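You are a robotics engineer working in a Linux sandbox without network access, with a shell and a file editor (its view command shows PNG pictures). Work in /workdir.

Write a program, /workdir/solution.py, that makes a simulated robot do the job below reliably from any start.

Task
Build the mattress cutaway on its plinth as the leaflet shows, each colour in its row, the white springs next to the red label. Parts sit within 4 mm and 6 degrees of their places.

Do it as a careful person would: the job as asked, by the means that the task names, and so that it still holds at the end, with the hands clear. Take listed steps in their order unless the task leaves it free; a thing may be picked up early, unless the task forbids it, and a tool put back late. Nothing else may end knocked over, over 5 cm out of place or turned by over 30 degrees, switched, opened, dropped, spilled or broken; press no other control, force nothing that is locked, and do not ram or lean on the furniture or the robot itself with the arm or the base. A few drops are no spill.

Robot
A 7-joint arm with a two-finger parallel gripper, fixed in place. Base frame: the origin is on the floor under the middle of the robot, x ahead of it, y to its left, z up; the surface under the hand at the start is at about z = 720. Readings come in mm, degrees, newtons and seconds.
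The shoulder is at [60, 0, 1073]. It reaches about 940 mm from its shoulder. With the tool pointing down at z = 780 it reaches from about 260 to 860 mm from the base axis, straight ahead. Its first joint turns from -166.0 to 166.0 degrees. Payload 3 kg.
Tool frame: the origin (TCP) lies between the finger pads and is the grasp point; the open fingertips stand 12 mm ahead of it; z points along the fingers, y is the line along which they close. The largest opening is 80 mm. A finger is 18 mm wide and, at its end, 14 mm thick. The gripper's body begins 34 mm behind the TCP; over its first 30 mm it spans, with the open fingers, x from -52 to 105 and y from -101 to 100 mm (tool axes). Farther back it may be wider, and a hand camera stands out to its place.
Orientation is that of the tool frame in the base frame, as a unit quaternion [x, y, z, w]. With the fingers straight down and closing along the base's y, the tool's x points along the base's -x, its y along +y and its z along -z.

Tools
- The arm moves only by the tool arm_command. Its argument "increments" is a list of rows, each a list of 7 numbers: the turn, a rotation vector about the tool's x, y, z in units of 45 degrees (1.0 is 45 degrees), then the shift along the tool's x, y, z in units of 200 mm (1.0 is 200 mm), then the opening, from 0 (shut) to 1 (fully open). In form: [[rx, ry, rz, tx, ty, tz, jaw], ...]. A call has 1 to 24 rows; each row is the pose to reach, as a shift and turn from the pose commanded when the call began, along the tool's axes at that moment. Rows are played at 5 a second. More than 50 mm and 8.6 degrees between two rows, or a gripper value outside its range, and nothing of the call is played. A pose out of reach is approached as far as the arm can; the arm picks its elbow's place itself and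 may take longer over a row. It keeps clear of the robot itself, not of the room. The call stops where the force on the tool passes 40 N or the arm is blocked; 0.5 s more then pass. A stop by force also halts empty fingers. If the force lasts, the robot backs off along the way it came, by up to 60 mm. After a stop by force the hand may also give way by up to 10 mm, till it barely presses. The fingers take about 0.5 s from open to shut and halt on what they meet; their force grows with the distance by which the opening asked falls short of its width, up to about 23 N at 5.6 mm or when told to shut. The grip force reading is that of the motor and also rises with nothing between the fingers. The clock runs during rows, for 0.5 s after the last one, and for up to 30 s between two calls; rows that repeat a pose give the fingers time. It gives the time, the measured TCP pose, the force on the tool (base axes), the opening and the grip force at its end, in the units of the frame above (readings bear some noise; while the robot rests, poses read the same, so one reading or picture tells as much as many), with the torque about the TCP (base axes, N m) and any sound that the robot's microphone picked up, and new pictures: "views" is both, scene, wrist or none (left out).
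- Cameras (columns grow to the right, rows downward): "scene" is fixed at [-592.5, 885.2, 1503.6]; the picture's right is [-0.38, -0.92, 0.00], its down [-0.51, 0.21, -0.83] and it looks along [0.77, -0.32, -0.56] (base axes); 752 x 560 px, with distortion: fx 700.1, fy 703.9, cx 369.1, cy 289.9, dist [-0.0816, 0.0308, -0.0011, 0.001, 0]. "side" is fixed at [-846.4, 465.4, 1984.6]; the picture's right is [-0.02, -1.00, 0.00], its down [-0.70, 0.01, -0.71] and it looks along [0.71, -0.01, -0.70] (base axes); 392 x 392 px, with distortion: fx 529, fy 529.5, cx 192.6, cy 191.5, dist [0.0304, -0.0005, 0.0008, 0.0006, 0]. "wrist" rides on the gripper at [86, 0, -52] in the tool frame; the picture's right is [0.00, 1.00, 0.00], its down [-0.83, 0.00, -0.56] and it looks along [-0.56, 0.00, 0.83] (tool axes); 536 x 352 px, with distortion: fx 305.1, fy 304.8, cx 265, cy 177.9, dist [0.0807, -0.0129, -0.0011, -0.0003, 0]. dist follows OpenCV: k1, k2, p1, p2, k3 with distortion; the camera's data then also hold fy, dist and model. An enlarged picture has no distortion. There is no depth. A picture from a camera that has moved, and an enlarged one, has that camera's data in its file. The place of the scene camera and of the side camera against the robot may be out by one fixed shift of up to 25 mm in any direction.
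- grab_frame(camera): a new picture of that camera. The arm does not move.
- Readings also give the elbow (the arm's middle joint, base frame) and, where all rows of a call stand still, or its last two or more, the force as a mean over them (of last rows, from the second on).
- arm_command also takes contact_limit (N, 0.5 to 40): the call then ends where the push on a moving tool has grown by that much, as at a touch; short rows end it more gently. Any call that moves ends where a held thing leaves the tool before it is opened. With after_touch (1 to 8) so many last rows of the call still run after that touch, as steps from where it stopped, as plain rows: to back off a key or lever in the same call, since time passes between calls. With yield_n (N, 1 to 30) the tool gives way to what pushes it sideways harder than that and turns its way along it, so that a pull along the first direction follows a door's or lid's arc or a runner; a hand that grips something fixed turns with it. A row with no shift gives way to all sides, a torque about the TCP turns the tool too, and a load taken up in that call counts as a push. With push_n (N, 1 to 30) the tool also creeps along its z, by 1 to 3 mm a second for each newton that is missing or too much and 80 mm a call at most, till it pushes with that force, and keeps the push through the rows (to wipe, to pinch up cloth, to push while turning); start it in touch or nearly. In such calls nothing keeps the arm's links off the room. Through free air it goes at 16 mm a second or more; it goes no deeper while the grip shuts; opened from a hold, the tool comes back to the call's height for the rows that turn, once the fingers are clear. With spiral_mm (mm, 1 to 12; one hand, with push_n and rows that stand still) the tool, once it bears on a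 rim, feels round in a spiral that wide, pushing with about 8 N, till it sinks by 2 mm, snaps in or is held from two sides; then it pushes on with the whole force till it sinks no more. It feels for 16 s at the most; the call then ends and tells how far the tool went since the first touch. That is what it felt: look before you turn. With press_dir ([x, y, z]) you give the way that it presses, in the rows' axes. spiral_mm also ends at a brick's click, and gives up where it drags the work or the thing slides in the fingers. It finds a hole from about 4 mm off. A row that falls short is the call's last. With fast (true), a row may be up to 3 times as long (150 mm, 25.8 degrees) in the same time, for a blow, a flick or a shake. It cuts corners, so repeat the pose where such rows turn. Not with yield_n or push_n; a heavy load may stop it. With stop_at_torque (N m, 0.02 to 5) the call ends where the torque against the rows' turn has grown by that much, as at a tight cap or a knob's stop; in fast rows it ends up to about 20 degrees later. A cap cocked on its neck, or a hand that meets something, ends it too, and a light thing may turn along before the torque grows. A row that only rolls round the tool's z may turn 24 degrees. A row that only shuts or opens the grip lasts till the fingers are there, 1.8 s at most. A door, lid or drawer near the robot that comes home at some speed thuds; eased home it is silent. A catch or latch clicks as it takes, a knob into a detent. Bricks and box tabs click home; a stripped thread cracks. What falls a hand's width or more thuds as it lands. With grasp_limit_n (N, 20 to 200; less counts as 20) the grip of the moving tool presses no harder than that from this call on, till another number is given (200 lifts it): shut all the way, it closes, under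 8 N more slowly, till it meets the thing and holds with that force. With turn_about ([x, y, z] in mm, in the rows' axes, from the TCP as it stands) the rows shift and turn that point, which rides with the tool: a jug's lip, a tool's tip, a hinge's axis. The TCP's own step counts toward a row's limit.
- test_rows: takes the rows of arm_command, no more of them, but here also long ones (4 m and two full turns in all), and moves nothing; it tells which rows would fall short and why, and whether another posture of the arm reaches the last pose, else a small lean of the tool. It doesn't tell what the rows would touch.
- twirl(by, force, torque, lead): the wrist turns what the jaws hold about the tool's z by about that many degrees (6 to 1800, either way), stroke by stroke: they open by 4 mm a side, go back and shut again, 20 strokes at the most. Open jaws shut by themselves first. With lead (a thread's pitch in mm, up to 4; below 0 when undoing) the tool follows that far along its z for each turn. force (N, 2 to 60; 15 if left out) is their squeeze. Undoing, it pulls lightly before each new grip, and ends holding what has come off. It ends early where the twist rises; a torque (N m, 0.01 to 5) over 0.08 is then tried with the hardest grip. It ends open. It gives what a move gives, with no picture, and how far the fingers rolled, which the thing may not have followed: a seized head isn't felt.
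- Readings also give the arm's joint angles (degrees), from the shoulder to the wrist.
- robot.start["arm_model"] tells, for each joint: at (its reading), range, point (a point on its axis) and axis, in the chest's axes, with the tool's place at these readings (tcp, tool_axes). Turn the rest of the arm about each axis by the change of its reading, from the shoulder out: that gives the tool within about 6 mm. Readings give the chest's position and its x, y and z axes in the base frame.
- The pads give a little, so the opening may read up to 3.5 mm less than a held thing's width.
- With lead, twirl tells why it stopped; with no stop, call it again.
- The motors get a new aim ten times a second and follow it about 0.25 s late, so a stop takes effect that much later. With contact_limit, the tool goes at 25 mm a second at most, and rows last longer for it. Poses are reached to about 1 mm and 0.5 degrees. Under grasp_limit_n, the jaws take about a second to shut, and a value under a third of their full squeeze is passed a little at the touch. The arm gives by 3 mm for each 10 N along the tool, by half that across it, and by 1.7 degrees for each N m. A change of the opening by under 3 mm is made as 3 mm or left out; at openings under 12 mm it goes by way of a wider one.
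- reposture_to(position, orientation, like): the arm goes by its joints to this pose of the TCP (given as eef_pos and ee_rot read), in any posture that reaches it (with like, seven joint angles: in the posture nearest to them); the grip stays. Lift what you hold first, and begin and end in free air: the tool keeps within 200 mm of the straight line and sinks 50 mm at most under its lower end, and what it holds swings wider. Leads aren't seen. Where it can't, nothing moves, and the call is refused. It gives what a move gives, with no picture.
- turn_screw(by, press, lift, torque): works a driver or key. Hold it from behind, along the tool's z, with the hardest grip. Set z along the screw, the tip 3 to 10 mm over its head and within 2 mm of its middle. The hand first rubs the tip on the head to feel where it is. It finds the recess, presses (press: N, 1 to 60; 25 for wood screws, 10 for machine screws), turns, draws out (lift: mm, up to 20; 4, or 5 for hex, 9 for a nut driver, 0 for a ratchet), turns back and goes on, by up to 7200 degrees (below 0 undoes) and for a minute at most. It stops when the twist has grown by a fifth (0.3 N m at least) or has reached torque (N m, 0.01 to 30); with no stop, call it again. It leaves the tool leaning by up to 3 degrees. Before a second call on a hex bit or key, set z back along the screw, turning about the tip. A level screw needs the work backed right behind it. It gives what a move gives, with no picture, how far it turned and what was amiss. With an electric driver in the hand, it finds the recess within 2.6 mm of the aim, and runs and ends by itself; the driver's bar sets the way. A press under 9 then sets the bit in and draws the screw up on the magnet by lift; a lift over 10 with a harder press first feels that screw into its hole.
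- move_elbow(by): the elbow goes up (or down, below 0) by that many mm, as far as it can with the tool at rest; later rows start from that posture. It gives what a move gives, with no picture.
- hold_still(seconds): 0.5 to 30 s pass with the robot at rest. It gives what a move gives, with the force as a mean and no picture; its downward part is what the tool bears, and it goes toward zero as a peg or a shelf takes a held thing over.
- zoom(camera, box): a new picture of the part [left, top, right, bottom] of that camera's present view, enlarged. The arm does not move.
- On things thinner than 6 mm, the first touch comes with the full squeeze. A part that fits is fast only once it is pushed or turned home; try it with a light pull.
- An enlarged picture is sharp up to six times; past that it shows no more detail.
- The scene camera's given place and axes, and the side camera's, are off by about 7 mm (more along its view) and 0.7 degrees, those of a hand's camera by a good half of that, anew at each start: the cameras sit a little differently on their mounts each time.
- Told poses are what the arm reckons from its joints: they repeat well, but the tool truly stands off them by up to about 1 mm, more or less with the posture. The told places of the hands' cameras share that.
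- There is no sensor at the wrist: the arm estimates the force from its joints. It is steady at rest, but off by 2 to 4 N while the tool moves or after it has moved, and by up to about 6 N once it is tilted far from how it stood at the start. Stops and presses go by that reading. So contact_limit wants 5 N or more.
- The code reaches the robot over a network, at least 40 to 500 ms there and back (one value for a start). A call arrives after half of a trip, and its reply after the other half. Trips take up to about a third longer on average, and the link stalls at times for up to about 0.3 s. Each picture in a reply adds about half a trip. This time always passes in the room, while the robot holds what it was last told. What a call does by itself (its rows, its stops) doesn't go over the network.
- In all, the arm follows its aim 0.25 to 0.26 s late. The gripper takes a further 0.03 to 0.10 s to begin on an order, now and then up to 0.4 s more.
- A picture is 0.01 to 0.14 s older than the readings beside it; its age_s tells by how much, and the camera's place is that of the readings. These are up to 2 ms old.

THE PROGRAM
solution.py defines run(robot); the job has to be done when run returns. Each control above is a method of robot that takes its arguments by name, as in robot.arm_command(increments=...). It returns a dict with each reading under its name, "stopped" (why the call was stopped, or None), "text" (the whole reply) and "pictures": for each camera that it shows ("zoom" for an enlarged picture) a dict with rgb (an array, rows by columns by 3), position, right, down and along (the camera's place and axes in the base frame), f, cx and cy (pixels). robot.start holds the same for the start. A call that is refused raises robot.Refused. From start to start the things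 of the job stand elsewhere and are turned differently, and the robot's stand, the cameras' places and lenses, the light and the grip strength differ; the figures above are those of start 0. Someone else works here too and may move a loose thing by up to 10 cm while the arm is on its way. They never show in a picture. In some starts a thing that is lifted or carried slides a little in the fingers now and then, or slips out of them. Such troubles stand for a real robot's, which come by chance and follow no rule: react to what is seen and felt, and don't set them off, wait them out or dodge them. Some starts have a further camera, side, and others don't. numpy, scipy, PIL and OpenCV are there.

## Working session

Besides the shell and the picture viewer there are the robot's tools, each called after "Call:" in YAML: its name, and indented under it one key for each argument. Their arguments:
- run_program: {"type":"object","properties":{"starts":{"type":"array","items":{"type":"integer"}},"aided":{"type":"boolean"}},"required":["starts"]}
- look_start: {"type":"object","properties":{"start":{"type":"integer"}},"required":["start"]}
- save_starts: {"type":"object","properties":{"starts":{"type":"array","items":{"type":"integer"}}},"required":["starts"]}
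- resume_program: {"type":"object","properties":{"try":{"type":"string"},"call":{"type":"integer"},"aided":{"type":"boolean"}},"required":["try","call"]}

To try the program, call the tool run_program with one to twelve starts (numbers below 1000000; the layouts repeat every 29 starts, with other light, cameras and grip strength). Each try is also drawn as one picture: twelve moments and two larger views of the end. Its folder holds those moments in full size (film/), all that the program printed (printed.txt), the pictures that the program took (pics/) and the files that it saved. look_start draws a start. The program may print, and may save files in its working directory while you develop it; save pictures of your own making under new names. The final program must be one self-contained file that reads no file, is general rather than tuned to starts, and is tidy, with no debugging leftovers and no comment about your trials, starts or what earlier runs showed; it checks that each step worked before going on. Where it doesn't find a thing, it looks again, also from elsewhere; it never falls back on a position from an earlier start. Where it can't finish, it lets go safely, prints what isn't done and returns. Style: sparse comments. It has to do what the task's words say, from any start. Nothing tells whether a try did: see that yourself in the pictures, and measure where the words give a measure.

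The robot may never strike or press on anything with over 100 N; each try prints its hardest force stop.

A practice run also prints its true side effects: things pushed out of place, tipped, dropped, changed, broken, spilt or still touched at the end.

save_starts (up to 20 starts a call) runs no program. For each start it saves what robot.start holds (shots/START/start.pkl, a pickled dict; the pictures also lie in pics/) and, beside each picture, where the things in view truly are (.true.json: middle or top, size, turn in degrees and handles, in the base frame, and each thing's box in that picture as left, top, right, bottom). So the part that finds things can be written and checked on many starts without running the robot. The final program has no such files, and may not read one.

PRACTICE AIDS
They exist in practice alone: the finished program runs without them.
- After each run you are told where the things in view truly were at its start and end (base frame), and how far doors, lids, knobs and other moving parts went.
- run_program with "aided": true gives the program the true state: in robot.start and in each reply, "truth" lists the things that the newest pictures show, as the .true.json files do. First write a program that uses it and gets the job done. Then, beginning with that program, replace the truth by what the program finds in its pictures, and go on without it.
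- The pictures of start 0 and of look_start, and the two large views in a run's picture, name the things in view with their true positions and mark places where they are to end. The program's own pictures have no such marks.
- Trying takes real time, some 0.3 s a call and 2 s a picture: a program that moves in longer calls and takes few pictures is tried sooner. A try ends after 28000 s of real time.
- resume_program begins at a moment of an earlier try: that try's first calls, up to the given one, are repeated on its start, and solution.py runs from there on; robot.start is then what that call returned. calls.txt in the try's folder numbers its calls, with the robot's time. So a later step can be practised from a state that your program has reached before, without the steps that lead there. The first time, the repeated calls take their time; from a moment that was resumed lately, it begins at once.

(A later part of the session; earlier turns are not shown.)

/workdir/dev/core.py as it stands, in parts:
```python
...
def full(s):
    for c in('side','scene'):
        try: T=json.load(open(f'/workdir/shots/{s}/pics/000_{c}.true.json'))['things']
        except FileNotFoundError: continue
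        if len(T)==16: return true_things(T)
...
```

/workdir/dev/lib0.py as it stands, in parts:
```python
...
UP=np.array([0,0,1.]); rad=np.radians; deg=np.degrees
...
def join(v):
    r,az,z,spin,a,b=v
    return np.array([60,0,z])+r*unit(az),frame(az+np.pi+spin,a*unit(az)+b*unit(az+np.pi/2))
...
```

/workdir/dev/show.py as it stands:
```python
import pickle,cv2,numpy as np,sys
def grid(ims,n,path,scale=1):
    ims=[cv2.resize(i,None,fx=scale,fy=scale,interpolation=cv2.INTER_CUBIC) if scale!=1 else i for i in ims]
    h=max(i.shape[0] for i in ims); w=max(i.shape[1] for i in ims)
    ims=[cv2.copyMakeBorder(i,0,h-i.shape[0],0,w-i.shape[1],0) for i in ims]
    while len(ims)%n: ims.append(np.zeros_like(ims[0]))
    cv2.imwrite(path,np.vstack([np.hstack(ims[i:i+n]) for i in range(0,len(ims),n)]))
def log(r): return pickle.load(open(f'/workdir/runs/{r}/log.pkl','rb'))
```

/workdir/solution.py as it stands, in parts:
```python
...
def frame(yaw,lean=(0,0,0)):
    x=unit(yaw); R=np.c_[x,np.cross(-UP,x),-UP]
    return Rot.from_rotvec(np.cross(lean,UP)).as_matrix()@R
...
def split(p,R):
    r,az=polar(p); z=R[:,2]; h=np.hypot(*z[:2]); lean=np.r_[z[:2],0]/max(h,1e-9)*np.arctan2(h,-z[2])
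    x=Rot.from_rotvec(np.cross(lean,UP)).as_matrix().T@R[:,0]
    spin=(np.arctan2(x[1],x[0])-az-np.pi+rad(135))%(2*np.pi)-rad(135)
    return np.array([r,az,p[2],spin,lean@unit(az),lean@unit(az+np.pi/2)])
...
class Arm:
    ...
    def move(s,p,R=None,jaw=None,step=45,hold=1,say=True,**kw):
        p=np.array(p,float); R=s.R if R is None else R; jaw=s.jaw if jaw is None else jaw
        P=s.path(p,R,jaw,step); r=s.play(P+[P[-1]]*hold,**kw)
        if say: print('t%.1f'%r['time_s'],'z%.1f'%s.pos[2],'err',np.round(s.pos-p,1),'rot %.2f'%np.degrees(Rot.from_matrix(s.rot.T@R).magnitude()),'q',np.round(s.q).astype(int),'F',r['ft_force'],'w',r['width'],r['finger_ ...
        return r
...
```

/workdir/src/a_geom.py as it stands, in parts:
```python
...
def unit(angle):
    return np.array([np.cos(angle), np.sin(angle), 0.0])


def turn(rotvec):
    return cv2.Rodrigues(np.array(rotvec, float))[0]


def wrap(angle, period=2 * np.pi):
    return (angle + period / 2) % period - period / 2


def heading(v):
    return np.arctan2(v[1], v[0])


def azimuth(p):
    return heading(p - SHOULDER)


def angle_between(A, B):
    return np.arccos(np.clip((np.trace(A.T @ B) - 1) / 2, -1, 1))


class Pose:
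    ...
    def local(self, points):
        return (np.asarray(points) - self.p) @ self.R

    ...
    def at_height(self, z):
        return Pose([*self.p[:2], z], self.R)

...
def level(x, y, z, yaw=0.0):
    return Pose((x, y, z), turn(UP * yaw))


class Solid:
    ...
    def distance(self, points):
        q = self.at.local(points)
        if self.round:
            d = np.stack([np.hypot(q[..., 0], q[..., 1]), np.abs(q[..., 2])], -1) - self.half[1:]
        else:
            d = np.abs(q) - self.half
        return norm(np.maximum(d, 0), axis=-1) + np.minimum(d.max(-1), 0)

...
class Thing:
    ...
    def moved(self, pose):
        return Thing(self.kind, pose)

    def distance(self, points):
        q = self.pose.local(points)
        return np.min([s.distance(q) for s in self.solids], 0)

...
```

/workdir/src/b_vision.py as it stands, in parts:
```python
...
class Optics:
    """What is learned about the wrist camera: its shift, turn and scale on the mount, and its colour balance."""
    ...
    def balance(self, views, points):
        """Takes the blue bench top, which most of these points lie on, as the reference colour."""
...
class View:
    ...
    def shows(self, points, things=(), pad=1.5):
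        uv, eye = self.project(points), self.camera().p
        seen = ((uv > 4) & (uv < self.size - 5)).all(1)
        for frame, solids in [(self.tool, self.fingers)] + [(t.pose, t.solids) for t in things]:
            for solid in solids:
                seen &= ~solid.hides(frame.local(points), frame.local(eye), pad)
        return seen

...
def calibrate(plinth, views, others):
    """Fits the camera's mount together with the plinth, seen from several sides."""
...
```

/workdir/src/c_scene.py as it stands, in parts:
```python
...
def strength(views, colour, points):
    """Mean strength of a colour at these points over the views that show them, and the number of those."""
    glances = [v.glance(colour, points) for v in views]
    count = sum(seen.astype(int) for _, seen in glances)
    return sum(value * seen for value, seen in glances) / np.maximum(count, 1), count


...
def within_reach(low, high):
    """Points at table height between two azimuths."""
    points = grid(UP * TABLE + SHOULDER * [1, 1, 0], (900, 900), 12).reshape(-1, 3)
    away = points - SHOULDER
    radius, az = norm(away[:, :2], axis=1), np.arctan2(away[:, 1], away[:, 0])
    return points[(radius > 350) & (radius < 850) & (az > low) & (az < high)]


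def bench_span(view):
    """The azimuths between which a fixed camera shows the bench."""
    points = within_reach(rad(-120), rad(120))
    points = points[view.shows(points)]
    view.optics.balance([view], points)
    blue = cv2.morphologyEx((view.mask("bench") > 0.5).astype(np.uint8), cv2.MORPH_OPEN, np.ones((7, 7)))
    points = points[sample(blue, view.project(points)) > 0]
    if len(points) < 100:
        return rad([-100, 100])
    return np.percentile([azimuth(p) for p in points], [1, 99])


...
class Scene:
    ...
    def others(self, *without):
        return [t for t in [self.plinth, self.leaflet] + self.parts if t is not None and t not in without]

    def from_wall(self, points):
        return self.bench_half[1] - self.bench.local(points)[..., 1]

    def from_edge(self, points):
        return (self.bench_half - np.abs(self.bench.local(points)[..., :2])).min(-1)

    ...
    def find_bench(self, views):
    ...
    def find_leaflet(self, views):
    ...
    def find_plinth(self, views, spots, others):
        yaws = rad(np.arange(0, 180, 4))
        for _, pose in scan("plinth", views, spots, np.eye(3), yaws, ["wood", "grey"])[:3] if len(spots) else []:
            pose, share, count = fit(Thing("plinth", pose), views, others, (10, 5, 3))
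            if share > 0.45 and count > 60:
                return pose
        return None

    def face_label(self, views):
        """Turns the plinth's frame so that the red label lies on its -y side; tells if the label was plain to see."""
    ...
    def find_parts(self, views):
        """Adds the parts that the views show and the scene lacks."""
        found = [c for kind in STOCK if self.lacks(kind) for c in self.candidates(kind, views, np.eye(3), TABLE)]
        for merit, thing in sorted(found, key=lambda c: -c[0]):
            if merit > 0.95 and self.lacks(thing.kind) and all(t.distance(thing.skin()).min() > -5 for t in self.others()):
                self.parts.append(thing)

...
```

```bash
cd /workdir; python3 - <<'E'
p='src/c_scene.py'; s=open(p).read()
s=s.replace('''    return np.percentile([azimuth(p) for p in points], [1, 99])
''','''    az = np.array([azimuth(p) for p in points])
    return np.percentile(az[np.abs(az - np.median(az)) < rad(80)], [1, 99])
''')
open(p,'w').write(s)
E
cat > src/d_arm.py <<'E'


# ---------------------------------------------------------------- the arm

EASY_SPIN = rad(45)


class Trouble(Exception):
    """A step went wrong; the job looks again and goes on from what it sees."""


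def hand_pose(p, spin, outward=0.0, sideways=0.0):
    """Fingers down at p, spun out of the arm's own plane and leaning outward and sideways."""
    az = azimuth(p)
    lean = outward * unit(az) + sideways * unit(az + np.pi / 2)
    return Pose(p, turn([lean[1], -lean[0], 0]) @ turn(UP * (az + spin)) * [-1, 1, -1])


def stance(pose):
    """The spin and the two leans of a tool pose, as hand_pose takes them."""
    az, z = azimuth(pose.p), pose.R[:, 2]
    lean = unit(heading(z)) * np.arccos(np.clip(-z[2], -1, 1))
    spin = heading(-turn([-lean[1], lean[0], 0]) @ pose.R[:, 0]) - az
    return np.array([EASY_SPIN + wrap(spin - EASY_SPIN), lean @ unit(az), lean @ unit(az + np.pi / 2)])


def stretch(pose):
    """Distance from the shoulder to the wrist joint."""
    flange = pose([0, 0, -207]) - SHOULDER
    along = flange @ pose.R[:, 2]
    return np.hypot(along, np.sqrt(flange @ flange - along ** 2) - 88)


def effort(pose):
    """What a pose costs the arm; infinite beyond its reach or the wrist's range."""
    reach, spin = stretch(pose), abs(deg(stance(pose)[0] - EASY_SPIN))
    if reach > 708 or spin > 142:
        return np.inf
    return 1.5 * (spin / 100) ** 4 + max(reach - 685, 0) / 8 + max(240 - reach, 0) / 15


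def leg(a, b, stride=45.0):
    """A straight move that starts and ends softly, with the wrist turning the way that its range allows."""
    first, last = stance(a), stance(b)

    def at(t):
        return hand_pose(a.p + (b.p - a.p) * t, *(first + (last - first) * t))

    probes = [at(t) for t in np.linspace(0, 1, 9)]
    swing = 8 * max(angle_between(u.R, v.R) for u, v in zip(probes, probes[1:]))
    n = int(np.pi / 2 * max(norm(b.p - a.p) / stride, swing / rad(7.8))) + 2
    return [at(t) for t in (1 - np.cos(np.pi * np.arange(1, n + 1) / n)) / 2]


class Arm:
    def __init__(self, robot):
        self.robot, self.optics = robot, Optics()
        self.read(robot.start)
        self.aim, self.jaw = self.pose, self.width

    def read(self, reply):
        self.reply, self.width = reply, reply["width"]
        self.pose = Pose(reply["eef_pos"], Rotation.from_quat(reply["ee_rot"]).as_matrix())

    def play(self, poses, jaws=None, **options):
        """Runs through the poses; gives why the arm stopped short, if it did."""
        jaws = np.broadcast_to(self.jaw if jaws is None else jaws, len(poses))
        for i in range(0, len(poses), 24):
            rows = [np.r_[Rotation.from_matrix(self.aim.R.T @ p.R).as_rotvec() / rad(45), self.aim.local(p.p) / 200,
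                          np.clip(jaw / 80, 0, 1)].tolist() for p, jaw in zip(poses[i:i + 24], jaws[i:])]
            self.read(self.robot.arm_command(increments=rows, **options))
            self.aim, self.jaw = poses[i + len(rows) - 1], jaws[i + len(rows) - 1]
            stopped = self.reply["stopped"]
            if stopped or norm(self.aim.p - self.pose.p) > 9 or angle_between(self.aim.R, self.pose.R) > rad(4):
                self.aim = self.pose
                return stopped or "the arm fell short"
        return None

    def move(self, *corners, jaw=None, stride=45.0):
        poses = []
        for corner in corners:
            start = poses[-1] if poses else self.aim
            if norm(corner.p - start.p) > 0.01 or angle_between(corner.R, start.R) > 1e-4:
                poses += leg(start, corner, stride)
        stopped = self.play(poses or [self.aim], jaw)
        if stopped:
            raise Trouble(stopped)

    def set_jaw(self, jaw):
        self.play([self.aim], jaw)

    def settle(self, goal):
        """Takes out most of what the hand stands off a pose."""
        for _ in range(2):
            error = goal.p - self.pose.p
            if 0.6 < norm(error) < 6:
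                self.move(self.aim + 0.7 * error)

    def feel(self, shift, limit=6.0):
        """Moves straight and slowly until the hand meets something; tells whether it did."""
        start, length = self.aim, norm(shift)
        marks = np.r_[np.arange(length - 15, 0, -12)[::-1], np.arange(length, max(length - 14, 0), -3)[::-1]]
        stopped = self.play([start + shift * k / length for k in marks], contact_limit=limit)
        if stopped and "as was asked" not in stopped:
            raise Trouble(stopped)
        if stopped:
            self.aim = start + shift * (shift @ (self.pose.p - start.p)) / length ** 2
        return bool(stopped)

    def view(self):
        self.play([self.aim], views="wrist")
        return View(self.reply["pictures"]["wrist"], self.pose, self.width, self.optics)
E
cat > src/e_plan.py <<'E'


# ---------------------------------------------------------------- planning

FAR = 20.0


def lattice(xs, ys, zs):
    return np.stack(np.meshgrid(xs, ys, zs), -1).reshape(-1, 3).astype(float)


BODY = np.vstack([
    lattice((-24, 0, 24), np.linspace(-102, 102, 15), [-34]),
    lattice((-30, 30), np.linspace(-102, 102, 11), [-68]),
    lattice((-34, 34), np.linspace(-102, 102, 9), [-104]),
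    lattice((72, 89, 106), (-14, 0, 14), (-36, -54, -72)),
    lattice((-53, -36), (-20, 0, 20), (-42, -66, -90)),
    [unit(a) * r + UP * z for a in np.arange(20) * np.pi / 10 for r, z in ((85, -110), (85, -150), (60, -200), (60, -260))],
])


def fingers(opening):
    profile = np.array([(0, 12), (7, 12), (14.5, 12), (0, 4), (14.5, 4), (14.5, -5), (20, -13), (26, -22)])
    return np.array([[x, s * (opening / 2 + y), z] for x in (-9, 0, 9) for s in (1, -1) for y, z in profile])


def twins(thing):
    """The poses in which a thing looks the same."""
    spins = np.arange(0, 360, 10 if thing.kind in SPRINGS else 180)
    return [thing.pose * level(0, 0, 0, rad(a)) for a in spins]


def tipped(thing, toward, angle):
    """The pose of a resting thing once it is tipped over its foot's edge."""
    extent = thing.half[0] if thing.kind in SPRINGS else np.abs(toward @ thing.pose.R) @ thing.half
    pivot = thing.pose.p + toward * extent - UP * thing.half[2]
    return Pose(pivot, turn(np.cross(UP, toward) * angle)) * (thing.pose + -pivot)


def crowding(room):
    return 30 / (1 + np.clip(room, 0, 12)) - 20 * np.minimum(room, 0)


class Grasp:
    """The tool's pose on a thing, and the thing's pose in the tool's frame once it is held."""

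    def __init__(self, tool, hold, width, cost, finish=None):
        self.tool, self.hold, self.width, self.cost, self.finish = tool, hold, width, cost, finish
        self.opening, self.room = width, 0.0


class Planner:
    def __init__(self, scene):
        self.scene, self.shunned = scene, []

    def gaps(self, poses, points, things):
        """For each pose, the least distance of these points of its frame from the things and the wall."""
        world = np.einsum("nij,mj->nmi", np.array([p.R for p in poses]), points) + np.array([p.p for p in poses])[:, None]
        gap = np.minimum(self.scene.from_wall(world) - 12, FAR)
        for thing in things:
            skin = thing.skin()
            near = ((world > skin.min(0) - 2 * FAR) & (world < skin.max(0) + 2 * FAR)).all(-1)
            gap[near] = np.minimum(gap[near], thing.distance(world[near]) - 8 * (thing.kind == "leaflet"))
        return np.minimum(gap, 2 * (world[..., 2] - TABLE)).min(1)

    def room(self, poses, opening, things):
        return np.minimum(self.gaps(poses, fingers(opening), things), self.gaps(poses, BODY, things) - 3)

    def strain(self, tool):
        near = [norm(tool.p - p.p) / 15 + angle_between(tool.R, p.R) / rad(25) for p in self.shunned]
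        return effort(tool) + sum(8 * max(1 - d, 0) for d in near)

    def route(self, start, goal, opening, held=None):
        """Corners of the lowest clear way up from start and across to a pose above goal."""
        things, options = self.scene.others(), []
        load = np.zeros((0, 3)) if held is None else held.skin()[::3]
        points = np.vstack([fingers(opening), BODY, load])
        inward = -self.scene.bench.R[:, 1]
        for rise in np.arange(0, 300, 15):
            z = goal.p[2] + rise
            a, b = start.at_height(max(z, start.p[2])), goal.at_height(z)
            for bend, price in ((0, 0), (70, 45), (150, 75)):
                options.append((rise + price, [a, a + inward * bend, b + inward * bend, b] if bend else [a, b]))
        best = -np.inf, None
        for _, corners in sorted(options, key=lambda o: o[0]):
            poses = corners[:1] + [p for u, v in zip(corners, corners[1:]) for p in leg(u, v, 30)]
            reach = [stretch(p) for p in poses]
            if max(reach) > 714 or min(norm((p.p - SHOULDER)[:2]) for p in poses) < 220:
                continue
            away = np.array([min(norm((p.p - end.p)[:2]) for end in (start, goal)) for p in poses])
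            spare = (self.gaps(poses, points, things) - np.minimum(3 + away / 4, 14)).min()
            if spare >= 0:
                return corners
            best = max(best, (spare, corners), key=lambda b: b[0])
        if best[0] < -8:
            raise Trouble("no clear way")
        return best[1]

    def vantage(self, point, distance, like, opening):
        """A clear pose near the one given from which the wrist camera looks at a point."""
        sight, wanted = np.array([-np.sin(rad(27)), 0, np.cos(rad(27))]), stance(like)
        options = []
        for change in lattice((0, 20, -20, 45, -45, 90, -90, 180), (0, 12, 25, 40), (0, 15, -15)):
            R = hand_pose(like.p, *(wanted + rad(change))).R
            for more in (0, 30, 70, 130):
                pose = Pose(point - R @ (CAMERA + sight * (distance + more)), R)
                options.append((self.strain(pose) + np.abs(change) @ [0.06, 0.15, 0.2] + more / 12, pose))
        options = sorted((o for o in options if np.isfinite(o[0])), key=lambda o: o[0])
        for i in range(0, len(options), 20):
            poses = [pose for _, pose in options[i:i + 20]]
            clear = np.flatnonzero(self.room(poses, opening, self.scene.others()) > 12)
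            if len(clear):
                return poses[clear[0]]
        raise Trouble("no place to look from")

    def holds(self, part):
        """Ways to close the fingers on a part, whatever stands round it."""
        width, depth, shifts = 2 * part.half[1], 8.0, [0]
        if part.kind == "rail":
            depth, shifts = 10.0, [0, 25, -25, 50, -50]
        elif part.kind in STRIPS:
            depth, shifts = 0.0, [0, 20, -20, 40, -40]
        frames = [(twin, width, 0.0) for twin in twins(part)]
        if part.kind == "panel":
            depth = -15.0
            frames = [(twin * level(0, 0, 0, a), w, cost) for twin in twins(part) for a, w, cost in ((0, 6, 0), (np.pi / 2, 32, 8))]
        for twin, width, cost in frames:
            for pitch in (0, 10, -10, 20, -20, 30, -30, 40, -40):
                for shift in shifts:
                    tool = twin * Pose((shift, 0, part.half[2] - depth), turn([0, np.pi + rad(pitch), 0]))
                    hold, price = tool.inverse() * part.pose, cost + 0.15 * abs(pitch) + 0.08 * abs(shift)
                    yield Grasp(tool, hold, width, price)
                    if part.kind == "rail" and stretch(tool) > 690 and abs(pitch) <= 20:
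                        toward = twin.R[:, 1] * np.sign(twin.R[:, 1] @ (SHOULDER - twin.p))
                        for roll in (10, 17, 24, 30, 36):
                            finish = tipped(part, toward, rad(roll)) * hold.inverse()
                            span = (width + 24 * np.sin(rad(roll))) / np.cos(rad(roll))
                            yield Grasp(Pose(tool.p + toward * roll / 9, finish.R), hold, span, price + 4 + roll / 5, finish)

    def grasps(self, part):
        """The grasps that the arm reaches and that have room, best first."""
        options, things = [], self.scene.others(part)
        for grasp in self.holds(part):
            grasp.cost += self.strain(grasp.tool)
            if np.isfinite(grasp.cost):
                options.append(grasp)
        for width in {g.width for g in options}:
            group = [g for g in options if g.width == width]
            for margin in (9, 6, 4, 2.5, 1.5):
                for g, room in zip(group, np.minimum(self.room([g.tool for g in group], width + 2 * margin, things), margin)):
                    if margin == 9 or room > g.room:
                        g.opening, g.room = width + 2 * margin, room
        for g in options:
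            if g.finish:
                g.room = min(g.room, self.room([g.finish], 2 * part.half[1], things)[0])
            g.cost += crowding(g.room)
        return sorted((g for g in options if g.room > -1), key=lambda g: g.cost)

    def setting(self, target, hold, opening, without=None):
        """The best tool pose for setting a held thing down, tipped where the fingers need the room, and its cost."""
        tips = [(unit(0), 0)]
        if target.kind in SPRINGS:
            tips += [(target.pose.R @ unit(rad(a)), tilt) for a in range(0, 360, 45) for tilt in (4, 8, 12)]
        elif target.kind in STRIPS:
            tips += [(target.pose.R[:, 1] * s, tilt) for s in (1, -1) for tilt in (12, 15, 18, 22)]
        options, inverse = [], hold.inverse()
        for toward, tilt in tips:
            for twin in twins(target.moved(tipped(target, toward, rad(tilt)))):
                tool = twin * inverse
                cost = self.strain(tool) + 0.3 * tilt
                if np.isfinite(cost):
                    options.append((cost, tool))
        if not options:
            return None, np.inf
        costs, tools = zip(*options)
        things, body = self.scene.others(without), target.solids[0]
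        room = self.room(tools, opening, things)
        if len(tips) > 1:
            room = np.minimum(room, self.gaps(tools, hold(body.points[body.points[:, 2] >= target.half[2]][::2]), things) + 1.5)
        costs = np.where(room > 0, costs + crowding(room), np.inf)
        return tools[costs.argmin()], costs.min()

    def free_places(self, part):
        """Upright poses for a part on clear bench within easy reach, best first."""
        scene, size = self.scene, norm(part.half[:2])
        spots = scene.spots(TABLE + part.half[2], 20)
        radius = norm((spots - SHOULDER)[:, :2], axis=1)
        spots = spots[(radius > 340) & (radius < 740) & (scene.from_edge(spots) > size / 2 + 30)]
        options = []
        for yaw in rad([0] if part.kind in SPRINGS else np.arange(0, 180, 30)):
            foot = part.solids[0].points[::4] @ turn(UP * yaw).T * [1, 1, 0]
            rim = (spots * [1, 1, 0] + UP * (TABLE + 8))[:, None] + foot
            gap = np.min([t.distance(rim).min(1) for t in scene.others(part)] + [scene.from_edge(rim).min(1)], 0)
            costs = 300 / np.clip(gap, 1, 70) + norm((spots - part.pose.p)[:, :2], axis=1) / 150
            options += [(c, level(*p, yaw)) for c, p, g in zip(costs, spots, gap) if g > 12]
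        return [part.moved(pose) for _, pose in sorted(options, key=lambda o: o[0])]
E
cat > dev/t7.py <<'E'
from core import *
def scene_of(s):
    T=full(s); S=Scene(); S.plinth=T[0]; S.parts=T[1:]
    S.bench=level(0,0,720,0); S.bench_half=np.array([5000,5000.]); return S
def targets(S):
    P=S.plinth.pose; z=-P.p[2]
    o=[('rail',P*level(x,0,z+FLOOR+42.5,np.pi/2)) for x in(-96,96)]
    o+=[(c,P*level(x,y,z+FLOOR+42.5)) for c,y in zip(SPRINGS,(54,0,-54)) for x in(-54,54,0)]
    o+=[(c,P*level(0,y,z+DECK+11)) for c,y in zip(STRIPS,(54,0,-54))]+[('panel',P*level(0,27,z+DECK+29.5))]
    return [Thing(*x) for x in o]
for s in map(int,sys.argv[1:]):
    S=scene_of(s); Pl=Planner(S); free=list(S.parts); out=[]; t0=time.time()
    for tg in targets(S):
        part=min([p for p in free if p.kind==tg.kind],key=lambda p:norm(p.pose.p-SHOULDER)); free.remove(part)
        G=Pl.grasps(part)
        if not G: out.append(tg.kind[:2]+' NOGRASP'); part.pose=tg.pose; continue
        g=G[0]; w=2*part.half[1] if part.kind!='panel' else g.width
        tool,c=Pl.setting(tg,g.hold,w+(7 if tg.kind in SPRINGS else 12),part)
        pitch=deg(np.arccos(min(1,-g.hold.R[2,2])))
        tilt=deg(np.arccos(min(1,(tool*g.hold).R[2,2]))) if tool else -1
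        out.append('%s %s%d/%.0f>%.0f/%.0f'%(tg.kind[:2],'T' if g.finish else 'E' if g.width==32 else '',round(pitch),g.room,tilt,c)); part.pose=tg.pose
    print(s,' '.join(out),'%.0fs'%(time.time()-t0))
E
cd dev; python3 t7.py 0 1 3 8 13 16 24 25 26
```

```text
0 ra 0/9>0/3 ra 0/9>0/2 gr 0/9>0/3 gr 0/9>0/3 gr 0/9>0/2 bl 0/9>12/6 bl 0/9>12/7 bl 40/9>0/inf wh 0/9>8/6 wh 0/9>8/6 wh 0/9>4/6 te 0/9>0/3 cr 0/9>15/13 pi 0/9>22/9 pa E30/9>0/5 3s
1 ra 0/9>0/2 ra T0/9>0/2 gr 0/9>0/3 gr 0/9>0/3 gr 0/9>0/2 bl 0/9>12/6 bl 0/9>12/7 bl 20/9>12/13 wh 0/9>8/6 wh 0/9>8/6 wh 0/9>4/6 te NOGRASP cr 0/9>15/13 pi 0/9>22/9 pa 10/9>0/2 3s
3 ra 0/9>0/2 ra 0/9>0/2 gr 0/9>0/3 gr 10/9>0/4 gr 10/9>0/3 bl 0/9>12/7 bl 0/9>12/6 bl 0/9>4/6 wh 0/9>8/6 wh 0/9>8/6 wh 0/9>4/6 te 0/6>0/3 cr 0/9>15/13 pi 0/9>22/9 pa 0/9>0/2 3s
8 ra 0/9>0/2 ra 0/9>0/2 gr 0/9>0/3 gr 0/9>0/3 gr 0/9>0/2 bl 0/9>12/7 bl 0/9>12/6 bl 0/9>4/6 wh 0/9>8/6 wh 0/9>8/6 wh 0/9>4/6 te 0/9>0/3 cr 0/9>15/13 pi 0/9>22/9 pa E30/9>0/2 3s
13 ra 0/9>0/2 ra 0/9>0/2 gr 0/9>0/3 gr 0/9>0/3 gr 0/9>0/2 bl 0/9>12/7 bl 0/9>12/6 bl 0/9>4/6 wh 0/9>8/6 wh 0/9>8/6 wh 0/9>4/6 te 0/2>0/3 cr 0/9>15/13 pi 0/9>22/9 pa 0/9>0/2 3s
16 ra 0/9>0/3 ra 0/9>0/2 gr 0/9>0/3 gr 0/9>0/3 gr 0/9>0/2 bl 0/9>12/6 bl 0/9>12/7 bl 40/9>0/inf wh 0/9>8/6 wh 0/9>8/6 wh 0/9>4/6 te 0/9>0/3 cr 0/9>15/13 pi 0/9>22/9 pa E30/9>0/5 3s
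24 ra 0/9>0/2 ra T0/9>0/2 gr 0/9>0/3 gr 0/9>0/3 gr 0/9>0/2 bl 0/9>12/6 bl 0/9>12/7 bl 10/9>4/7 wh 0/9>8/6 wh 0/9>8/6 wh 0/6>4/6 te 0/9>0/3 cr 0/5>15/13 pi 0/9>22/9 pa 30/9>0/5 3s
25 ra 0/9>0/2 ra T0/9>0/2 gr 0/9>0/3 gr 0/9>0/3 gr 0/9>0/2 bl 0/9>12/7 bl 0/9>12/6 bl 0/9>4/6 wh 0/9>8/6 wh 0/9>8/6 wh 0/9>4/6 te 0/9>0/3 cr 0/4>15/13 pi 0/9>22/9 pa 0/9>0/2 3s
26 ra 0/9>0/2 ra 40/9>0/2 gr 0/9>0/3 gr 0/9>0/3 gr 0/9>0/2 bl 0/9>12/6 bl 0/9>12/7 bl 10/9>8/9 wh 0/9>8/6 wh 0/9>8/6 wh 0/9>4/6 te 0/9>0/3 cr 0/6>15/13 pi 0/9>22/10 pa 30/9>0/3 3s
```

```bash
cd /workdir/dev; cat > top.py <<'E'
from core import *
COL=dict(plinth=(60,100,160),white=(240,240,240),blue=(220,120,60),green=(60,180,60),rail=(0,220,230),pink=(170,140,240),cream=(170,230,240),teal=(170,180,0),panel=(200,200,200),leaflet=(120,120,120))
def topview(things,k=.42,bench=None):
    im=np.full((int(1450*k),int(1100*k),3),40,np.uint8); f=lambda P:np.c_[(P[:,0]+100)*k,(1000-P[:,1])*k].astype(np.int32)
    for r in(250,500,800): cv2.circle(im,tuple(f(np.array([[60,0]]))[0].tolist()),int(r*k),(90,90,90),1)
    if bench: cv2.polylines(im,[f(bench[0](np.array([[1,1,0],[1,-1,0],[-1,-1,0],[-1,1,0]])*[*bench[1],0]))],True,(200,120,60),1)
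    for t in things: cv2.fillConvexPoly(im,cv2.convexHull(f(t.skin())),COL[t.kind])
    return im
if __name__=='__main__':
    sheet([topview(full(int(s))) for s in sys.argv[1:]],3,'a.png')
E
python3 top.py 1 13 3 25 20 4
```

```text
(no output)
```

View /workdir/dev/a.png

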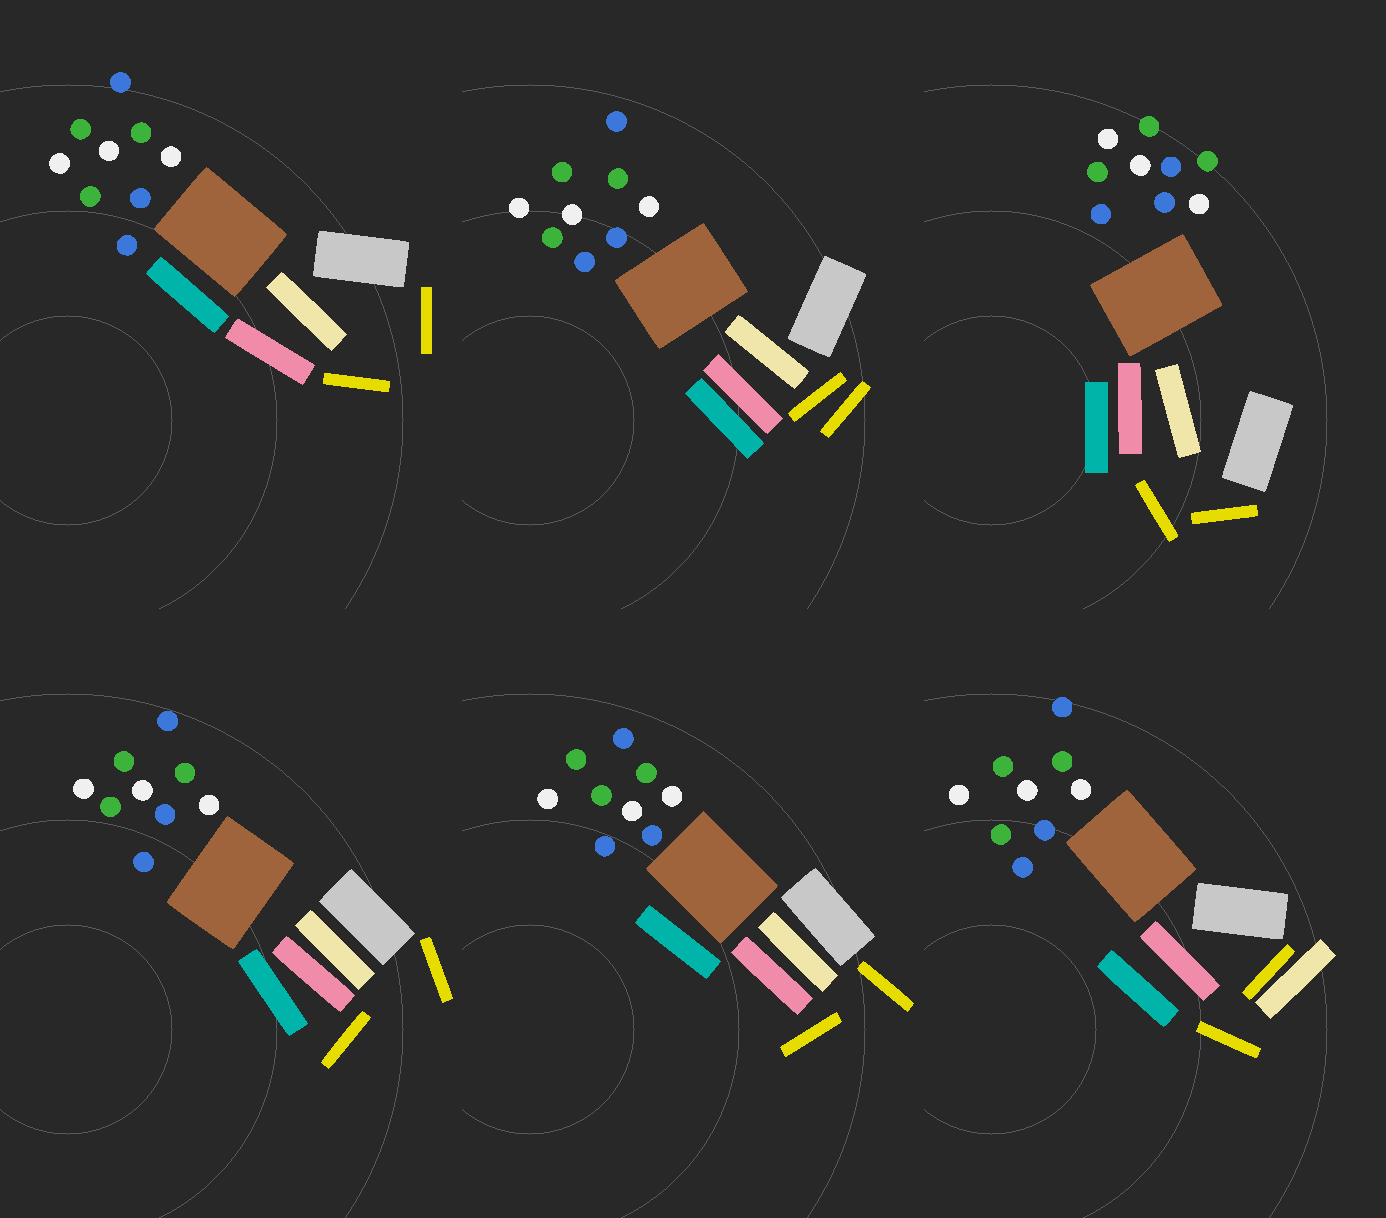

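```bash
cd /workdir; python3 - <<'E'
p='src/e_plan.py'; s=open(p).read()
s=s.replace('''            a, b = start.at_height(max(z, start.p[2])), goal.at_height(z)
''','''            a, b = start.at_height(max(z, start.p[2])), goal.at_height(z)
            if norm((goal.p - start.p)[:2]) > 120 and min(a(points)[:, 2].min(), b(points)[:, 2].min()) < TABLE + 95:
                continue
''')
s=s.replace('''    def grasps(self, part):
        """The grasps that the arm reaches and that have room, best first."""
        options, things = [], self.scene.others(part)
''','''    def grasps(self, part, things):
        """The grasps that the arm reaches and that have room among the things, best first."""
        options = []
''')
s=s.replace("cost = self.strain(tool) + 0.3 * tilt","cost = self.strain(tool) + tilt * (0.3 if target.kind in SPRINGS else 1.0)")
s=s.replace("for tilt in (12, 15, 18, 22)]","for tilt in (12, 14, 16, 18, 21)]")
s=s.replace('''    def free_places(self, part):''','''    def free_places(self, part, things):''').replace("for t in scene.others(part)] + [scene.from_edge(rim)","for t in things] + [scene.from_edge(rim)")
s=s.replace("[0, 20, -20, 40, -40]","[0, 20, -20, 40, -40, 65, -65]")
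open(p,'w').write(s)
E
cat > src/f_job.py <<'E'


# ---------------------------------------------------------------- the job

# Each part's place in the plinth's frame, in the leaflet's order.
PLACES = (
    [("rail", level(x, 0, FLOOR + 42.5, np.pi / 2)) for x in (-96, 96)]
    + [(c, level(x, y, FLOOR + 42.5)) for c, y in zip(SPRINGS, (PITCH, 0, -PITCH)) for x in (-PITCH, PITCH, 0)]
    + [(c, level(0, y, DECK + 11)) for c, y in zip(STRIPS, (PITCH, 0, -PITCH))]
    + [("panel", level(0, PITCH / 2, DECK + 29.5))]
)


class Job:
    def __init__(self, robot):
        self.robot, self.arm, self.scene = robot, Arm(robot), Scene()
        self.plan = Planner(self.scene)
        self.span = bench_span(View(robot.start["pictures"]["scene"], self.arm.pose, self.arm.width, Optics()))
        self.held, self.placed = None, {}

    def place(self, index):
        kind, pose = PLACES[index]
        return Thing(kind, self.scene.plinth.pose.at_height(0) * pose)

    def loose(self):
        return [p for p in self.scene.parts if p not in self.placed.values()]

    # ------------------------------------------------------------ looking

    def go(self, goal, jaw=None):
        arm = self.arm
        corners = self.plan.route(arm.aim, goal, arm.width, self.held)
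        arm.move(*corners, goal, jaw=jaw)

    def look(self, point, distance, like):
        jaw = None if self.held else 80
        self.go(self.plan.vantage(point, distance, like, jaw or self.arm.width), jaw)
        return self.arm.view()

    def look_at(self, thing, like):
        return self.look(thing.pose.p, 160 + thing.half[0], like)

    def sweep(self, side=1):
        """Pictures of the whole bench from above."""
        arm, (low, high), views = self.arm, self.span, []
        stations = np.linspace(low + 0.1, high - 0.1, int((high - low) / rad(21)) + 2)
        if abs(azimuth(arm.aim.p) - high) < abs(azimuth(arm.aim.p) - low):
            stations = stations[::-1]
        arm.move(arm.aim.at_height(max(arm.aim.p[2], 1080)))
        for az in stations:
            arm.move(hand_pose(SHOULDER + 560 * unit(az) + 100 * UP, side * rad(90), 0, -side * rad(34)), jaw=80)
            views.append(arm.view())
        return views

    def survey(self):
        scene, views = self.scene, []
        for side in (1, -1):
            views += self.sweep(side)
            if side == 1:
                self.arm.optics.balance(views, within_reach(*self.span))
            if scene.find_bench(views) and scene.find_leaflet(views):
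                spots = scene.spots(TABLE + 8, 8)
                spots = spots[(strength(views, "grey", spots + 14 * UP)[0] > 0.5) & (scene.from_edge(spots) > 50)]
                pose = scene.find_plinth(views, spots, [scene.leaflet])
                if pose is not None:
                    break
        else:
            raise Trouble("the bench, the leaflet or the plinth is not to be seen")
        scene.plinth = Thing("plinth", pose)
        scene.find_parts(views)
        close = [self.look(pose.p, 270, hand_pose(pose.p, rad(spin), *rad(lean)))
                 for spin, lean in ((170, (12, 0)), (80, (0, -20)), (-10, (0, 0)), (-80, (0, 10)))]
        calibrate(scene.plinth, close + [v for v in views if v.shows(pose.p[None])[0]], scene.others(scene.plinth))
        if not scene.face_label(close):
            raise Trouble("the red label is not to be seen")
        scene.parts = []
        scene.find_leaflet(views)
        scene.find_parts(views)

    def refit(self, thing, views):
        """Corrects a thing's pose by these views; tells whether they show it about there."""
        pose, share, count = fit(thing, views, self.scene.others(thing))
        if share > 0.55 and count > 20:
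            thing.pose = pose
        return share > 0.55 and count > 20

    def refresh(self, view, centre):
        """Follows the loose parts round a point: corrects those in sight and finds again those that have moved."""
        scene = self.scene
        for part in self.loose():
            if part.distance(centre) < 150 and view.shows(part.skin(), scene.others(part)).mean() > 0.6:
                if not self.refit(part, [view]):
                    scene.parts.remove(part)
        scene.find_parts([view])

    # ------------------------------------------------------------ handling

    def choose_grasp(self, part):
        grasps = self.plan.grasps(part, self.scene.others(part))
        if not grasps:
            raise Trouble(f"no room to grasp the {part.kind} part")
        return grasps[0]

    def pick(self, part):
        arm, scene = self.arm, self.scene
        self.refresh(self.look_at(part, self.choose_grasp(part).tool), part.pose.p)
        if part not in scene.parts:
            raise Trouble(f"the {part.kind} part is no longer where it was")
        grasp = self.choose_grasp(part)
        rise = part.skin()[:, 2].max() + 10 - grasp.tool(fingers(grasp.opening))[:, 2].min()
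        self.go(grasp.tool + UP * rise, grasp.opening)
        arm.settle(grasp.tool + UP * rise)
        if arm.feel(-UP * rise) and arm.pose.p[2] > grasp.tool.p[2] + 3:
            self.plan.shunned.append(grasp.tool)
            raise Trouble("the fingers met something on the way down")
        width = 2 * part.half[1] if grasp.finish else grasp.width
        if grasp.finish:
            arm.play(*self.tipping(grasp, width))
        arm.set_jaw(max(width - 10, 0))
        if not width - 12 < arm.width < width + 3 or arm.reply["finger_force"] < 5:
            arm.set_jaw(grasp.opening)
            raise Trouble(f"the fingers did not close on the {part.kind} part")
        hold = grasp.hold
        if not grasp.finish:
            hold = Pose((grasp.tool.R.T @ (part.pose.p - arm.pose.p)) * [1, 0, 1], hold.R)
        scene.parts.remove(part)
        self.held, self.grip_width = part.moved(hold), width

    def tipping(self, grasp, width):
        steps = np.linspace(0, 1, 13)[1:]
        poses = [self.arm.aim + (grasp.finish.p - grasp.tool.p) * t + UP * 3 * np.sin(np.pi * t) for t in steps]
        return poses, grasp.width + 6 + (width - grasp.width - 6) * steps

    def put(self, target):
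        arm, held = self.arm, self.held
        opening = self.grip_width + (7 if held.kind in SPRINGS else 12)
        tool, _ = self.plan.setting(target, held.pose, opening)
        if tool is None:
            raise Trouble("no way to set it down")
        rise = 95 if held.half[2] > 20 else 35
        self.go(tool + UP * rise)
        self.over = arm.view()
        arm.settle(tool + UP * rise)
        if not arm.feel(-UP * (rise - 16)):
            arm.settle(tool + UP * 16)
            arm.feel(-UP * 19)
        self.gap = arm.pose.p[2] - tool.p[2]
        arm.set_jaw(opening)
        self.scene.parts.append(target)
        self.held = None
        arm.move(arm.aim + UP * 40, stride=12)
        self.seen = self.refit(target, [self.look_at(target, arm.aim)])

    def set_aside(self, things):
        held = self.held
        part = held.moved(self.arm.pose * held.pose)
        for target in self.plan.free_places(part, things)[:12]:
            if self.plan.setting(target, held.pose, self.grip_width + 12)[1] < 15:
                return self.put(target)
        raise Trouble("no free place on the bench")

    def fill(self, index):
        target = self.place(index)
        parts = [p for p in self.loose() if p.kind == target.kind]
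        if not parts:
            self.scene.find_parts(self.sweep())
            return
        options = [(self.plan.grasps(p, self.scene.others(p)), p) for p in parts]
        self.pick(min(options, key=lambda o: o[0][0].cost if o[0] else np.inf)[1])
        if self.plan.setting(target, self.held.pose, self.grip_width + 7)[1] > 40 or self.held.pose.R[2, 2] > -np.cos(rad(25)) and target.kind in SPRINGS:
            self.set_aside(self.scene.others() + [self.place(i) for i in range(len(PLACES))])
        else:
            self.put(target)
            self.placed[index] = target

    def make_room(self):
        """Moves away what the hand could not get at once the stack stands beside it."""
        stack = [self.place(i) for i in range(len(PLACES))]
        for part in self.loose():
            before = [self.scene.plinth, self.scene.leaflet] + stack[:[t.kind for t in stack].index(part.kind)]
            if part.kind in STRIPS and not any(g.room > 3 for g in self.plan.grasps(part, before)):
                self.pick(part)
                self.set_aside(self.scene.others() + stack)

    def build(self):
        self.survey()
        self.make_room()
        for _ in range(30):
            todo = [i for i in range(len(PLACES)) if i not in self.placed]
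            if not todo:
                break
            try:
                self.fill(todo[0])
            except Trouble as trouble:
                print("Trouble:", trouble)
                if self.held:
                    raise
        self.arm.move(self.arm.aim + UP * 60)


def run(robot):
    Job(robot).build()
E
cat > dev/wrap.py <<'E'


# ---- dev recorder
import pickle as _pk, time as _tm, traceback as _tb
np.set_printoptions(precision=1, suppress=True, linewidth=200)
_LOG, _OUT = [], []
def _say(*a):
    _OUT.append(' '.join(str(x) for x in a))
def _strip(r):
    r = dict(r); r['pictures'] = {k: {a: b for a, b in v.items() if a != 'rgb'} for k, v in r.get('pictures', {}).items()}
    return r
class _Rec:
    def __init__(s, r):
        s._r = r; s.start = r.start; s.Refused = r.Refused; s.truth = r.start.get('truth'); s.t = 0; _LOG.append(('start', {}, _strip(r.start)))
    def __getattr__(s, n):
        def call(**k):
            r = getattr(s._r, n)(**k); _LOG.append((n, k, _strip(r))); s.t = r.get('time_s', s.t)
            if r.get('pictures'): s.truth = r.get('truth')
            if r.get('stopped') and 'as was asked' not in r['stopped']: _say('  STOP call', len(_LOG) - 1, r['stopped'])
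            if 'ound' in r.get('text', '') or 'thud' in r.get('text', ''): _say('  SOUND call', len(_LOG) - 1, [l for l in r['text'].split('\n') if 'ound' in l or 'thud' in l])
            return r
        return call
_NAME = dict(rail='rail', panel='panel', plinth='plinth', green='spring', blue='spring', white='spring', teal='strip', cream='strip', pink='strip')
def _true(job, kind, p):
    L = [t for t in job.robot.truth or [] if _NAME[kind] in t['name']]
    if not L: return None
    t = min(L, key=lambda t: norm(np.array(t['centre'][:2]) - p[:2]))
    return np.array([*t['centre'][:2], np.mean(t['foot_top_z'])]) - UP * 11 * (kind == 'panel'), rad(t['yaw'] + 90 * (kind == 'rail')), t['tilt']
def _off(pose, frame, kind, t):
    if t is None: return '?'
    return '%s y%.1f t%d' % ((t[0] - pose.p) @ frame.R, 0 if kind in SPRINGS else deg(wrap(t[1] - pose.yaw, np.pi)), t[2])
def _hook(cls, name, after, before=None):
    f = getattr(cls, name)
    def g(self, *a, **k):
        pre = before(self, *a, **k) if before else None
        r = f(self, *a, **k); after(self, pre, r, *a, **k); return r
    setattr(cls, name, g)
def _surveyed(j, pre, r):
    s = j.scene; pl = s.plinth.pose
    j.true_plinth = _true(j, 'plinth', pl.p)
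    _say('survey c%d' % len(_LOG), 'parts', len(s.parts), 'mount', j.arm.optics.mount * [1, 1, 1, 57, 57, 57, 100], 'plinth', _off(pl, pl, 'plinth', j.true_plinth), 'bench', s.bench_half)
def _picked(j, pre, r, part, *a, **k):
    _say('pick c%d t%d' % (len(_LOG) - 1, j.robot.t), part.kind, 'err', _off(part.pose, part.pose, part.kind, _true(j, part.kind, part.pose.p)), 'w', j.arm.width, j.arm.reply['finger_force'], 'st', np.round(deg(stance(j.arm.pose))), 'str %d' % stretch(j.arm.pose))
def _putd(j, want, r, target, *a, **k):
    pl = j.scene.plinth.pose; tp = _true(j, 'plinth', pl.p); t = _true(j, target.kind, want.p); rel = want
    if tp is not None and want.p[2] > 775: rel = level(*tp[0][:2], pl.p[2], pl.yaw + wrap(tp[1] - pl.yaw, np.pi)) * pl.inverse() * want
    _say('  put c%d' % (len(_LOG) - 1), target.kind, 'aside' if want.p[2] < 775 else '', 'gap %.1f' % getattr(j, 'gap', 0), 'seen', r if r is not None else getattr(j, 'seen', ''), (target.pose.p - want.p)[:2] @ pl.R[:2, :2], 'TRUE', _off(rel, pl, target.kind, t))
_hook(Job, 'survey', _surveyed); _hook(Job, 'pick', _picked); _hook(Job, 'put', _putd, lambda j, t, *a, **k: t.pose)
_init = Trouble.__init__
def _trouble(self, *a):
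    _say('  TROUBLE c%d' % (len(_LOG) - 1), *a); _init(self, *a)
Trouble.__init__ = _trouble
_run = run
def run(robot):
    rec, t0 = _Rec(robot), _tm.process_time()
    try:
        _run(rec)
    except Exception:
        _say(_tb.format_exc()); print(_tb.format_exc()[-500:])
    finally:
        if not getattr(robot, 'replay', False):
            if rec.truth is not None:
                for cam in robot.start['pictures']: rec.grab_frame(camera=cam)
            _pk.dump(_LOG, open('rec.pkl', 'wb')); open('dev.txt', 'w').write('\n'.join(_OUT) + '\n')
        print('calls', len(_LOG), 'robot s %d' % rec.t, 'cpu %d' % (_tm.process_time() - t0))
E
cat > dev/build.sh <<'E'
#!/bin/bash
cd /workdir; cat src/[a-y]_*.py > solution.py
for f in "$@"; do cat dev/$f.py >> solution.py; done
python3 -c "import ast;ast.parse(open('/workdir/solution.py').read())" && wc -l solution.py
E
chmod +x dev/build.sh; dev/build.sh wrap
```

```text
1105 solution.py
```

Call:
run_program:
  starts: [2]
  aided: true

```text
start 2: the program ran to its end; ended at 354 s after 175 calls; force stops 1, the hardest at 40 N; side effects: cutaway spring2 is still touched; picture: runs/011_start2/film.png
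truly, at the start (base frame, mm): sample plinth middle [382.0, 255.0, 736.0], turned 140.0 degrees; pocket spring middle [128.0, 518.0, 762.0], turned -128.0 degrees; pocket spring middle [19.0, 519.0, 762.0], turned 164.0 degrees; pocket spring middle [399.0, 472.0, 762.0], turned -102.0 degrees; pocket spring middle [212.0, 335.0, 762.0], turned -126.0 degrees; pocket spring middle [261.0, 707.0, 762.0], turned 28.0 degrees; pocket spring middle [237.0, 420.0, 762.0], turned -69.0 degrees; pocket spring middle [325.0, 567.0, 762.0], turned -111.0 degrees; pocket spring middle [71.0, 444.0, 762.0], turned 99.0 degrees; pocket spring middle [207.0, 591.0, 762.0], turned -33.0 degrees; foam edge rail middle [658.0, -79.0, 762.0], turned -44.0 degrees; foam edge rail middle [731.0, 304.0, 762.0], turned 132.0 degrees; foam strip middle [582.0, 74.0, 731.0], turned -45.0 degrees; foam strip middle [635.0, 120.0, 731.0], turned -44.0 degrees; foam strip middle [519.0, -9.0, 731.0], turned -52.0 degrees; quilted top panel middle [793.0, 202.0, 738.0], turned -151.0 degrees
truly, at the end (base frame, mm): sample plinth middle [382.0, 255.0, 736.0], turned 140.0 degrees; pocket spring middle [458.0, 263.0, 784.0], turned -151.0 degrees; pocket spring middle [19.0, 519.0, 762.0], turned 164.0 degrees; pocket spring middle [383.0, 332.0, 787.0], turned 154.0 degrees; pocket spring middle [382.0, 256.0, 784.0], turned -147.0 degrees; pocket spring middle [423.0, 221.0, 784.0], turned 24.0 degrees; pocket spring middle [339.0, 290.0, 784.0], turned -6.0 degrees; pocket spring middle [388.0, 181.0, 784.0], turned -95.0 degrees; pocket spring middle [347.0, 214.0, 784.0], turned 79.0 degrees; pocket spring middle [305.0, 248.0, 784.0], turned -30.0 degrees; foam edge rail middle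 [455.0, 193.0, 784.0], turned -40.0 degrees; foam edge rail middle [309.0, 317.0, 784.0], turned 140.0 degrees; foam strip middle [582.0, 74.0, 731.0], turned -45.0 degrees; foam strip middle [635.0, 120.0, 731.0], turned -44.0 degrees; foam strip middle [519.0, -9.0, 731.0], turned -52.0 degrees; quilted top panel middle [793.0, 202.0, 738.0], turned -151.0 degrees
Trouble: stopped in row 6: the force on the tool passed its limit at 40 N (the readings are from after the stop); the commanded pose is now the measured one
 "solution.py", line 1011, in fill
    self.put(target)
    ~~~~~~~~^^^^^^^^
  File "solution.py", line 1076, in g
    r = f(self, *a, **k); after(self, pre, r, *a, **k); return r
  File "solution.py", line 984, in put
    arm.feel(-UP * 19)
    ~~~~~~~~^^^^^^^^^^
  File "solution.py", line 633, in feel
    raise Trouble(stopped)
<run_path>.Trouble: stopped in row 6: the force on the tool passed its limit at 40 N (the readings are from after the stop); the commanded pose is now the measured one

calls 176 robot s 353 cpu 30
```

```bash
cd /workdir; cat runs/011_start2/dev.txt | head -32 | cut -c1-170; cat > dev/rec.py <<'E'
import pickle,sys,glob,numpy as np
def load(r):
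    d=glob.glob(f'/workdir/runs/{r}*')[0]; return d,pickle.load(open(d+'/rec.pkl','rb'))
if __name__=='__main__':
    d,L=load(sys.argv[1])
    for i in range(int(sys.argv[2]),min(len(L),int(sys.argv[3])+1)):
        n,k,r=L[i]; print(i,len(k.get('increments',[])),{a:b for a,b in k.items() if a!='increments'} or '',r.get('time_s'),r.get('eef_pos'),'F',r.get('ft_force'),'w',r.get('width'),r.get('finger_force'),'q',np.round(r.get('joint angles',[])).astype(int).tolist(),(r.get('stopped') or '')[:70])
E
python3 dev/rec.py 011 166 175
```

```text
cat: runs/011_start2/dev.txt: No such file or directory
Traceback (most recent call last):
  File "/workdir/dev/rec.py", line 5, in <module>
    d,L=load(sys.argv[1])
        ~~~~^^^^^^^^^^^^^
  File "/workdir/dev/rec.py", line 3, in load
    d=glob.glob(f'/workdir/runs/{r}*')[0]; return d,pickle.load(open(d+'/rec.pkl','rb'))
                                                                ~~~~^^^^^^^^^^^^^^^^^^^
FileNotFoundError: [Errno 2] No such file or directory: '/workdir/runs/011_start2/rec.pkl'
```

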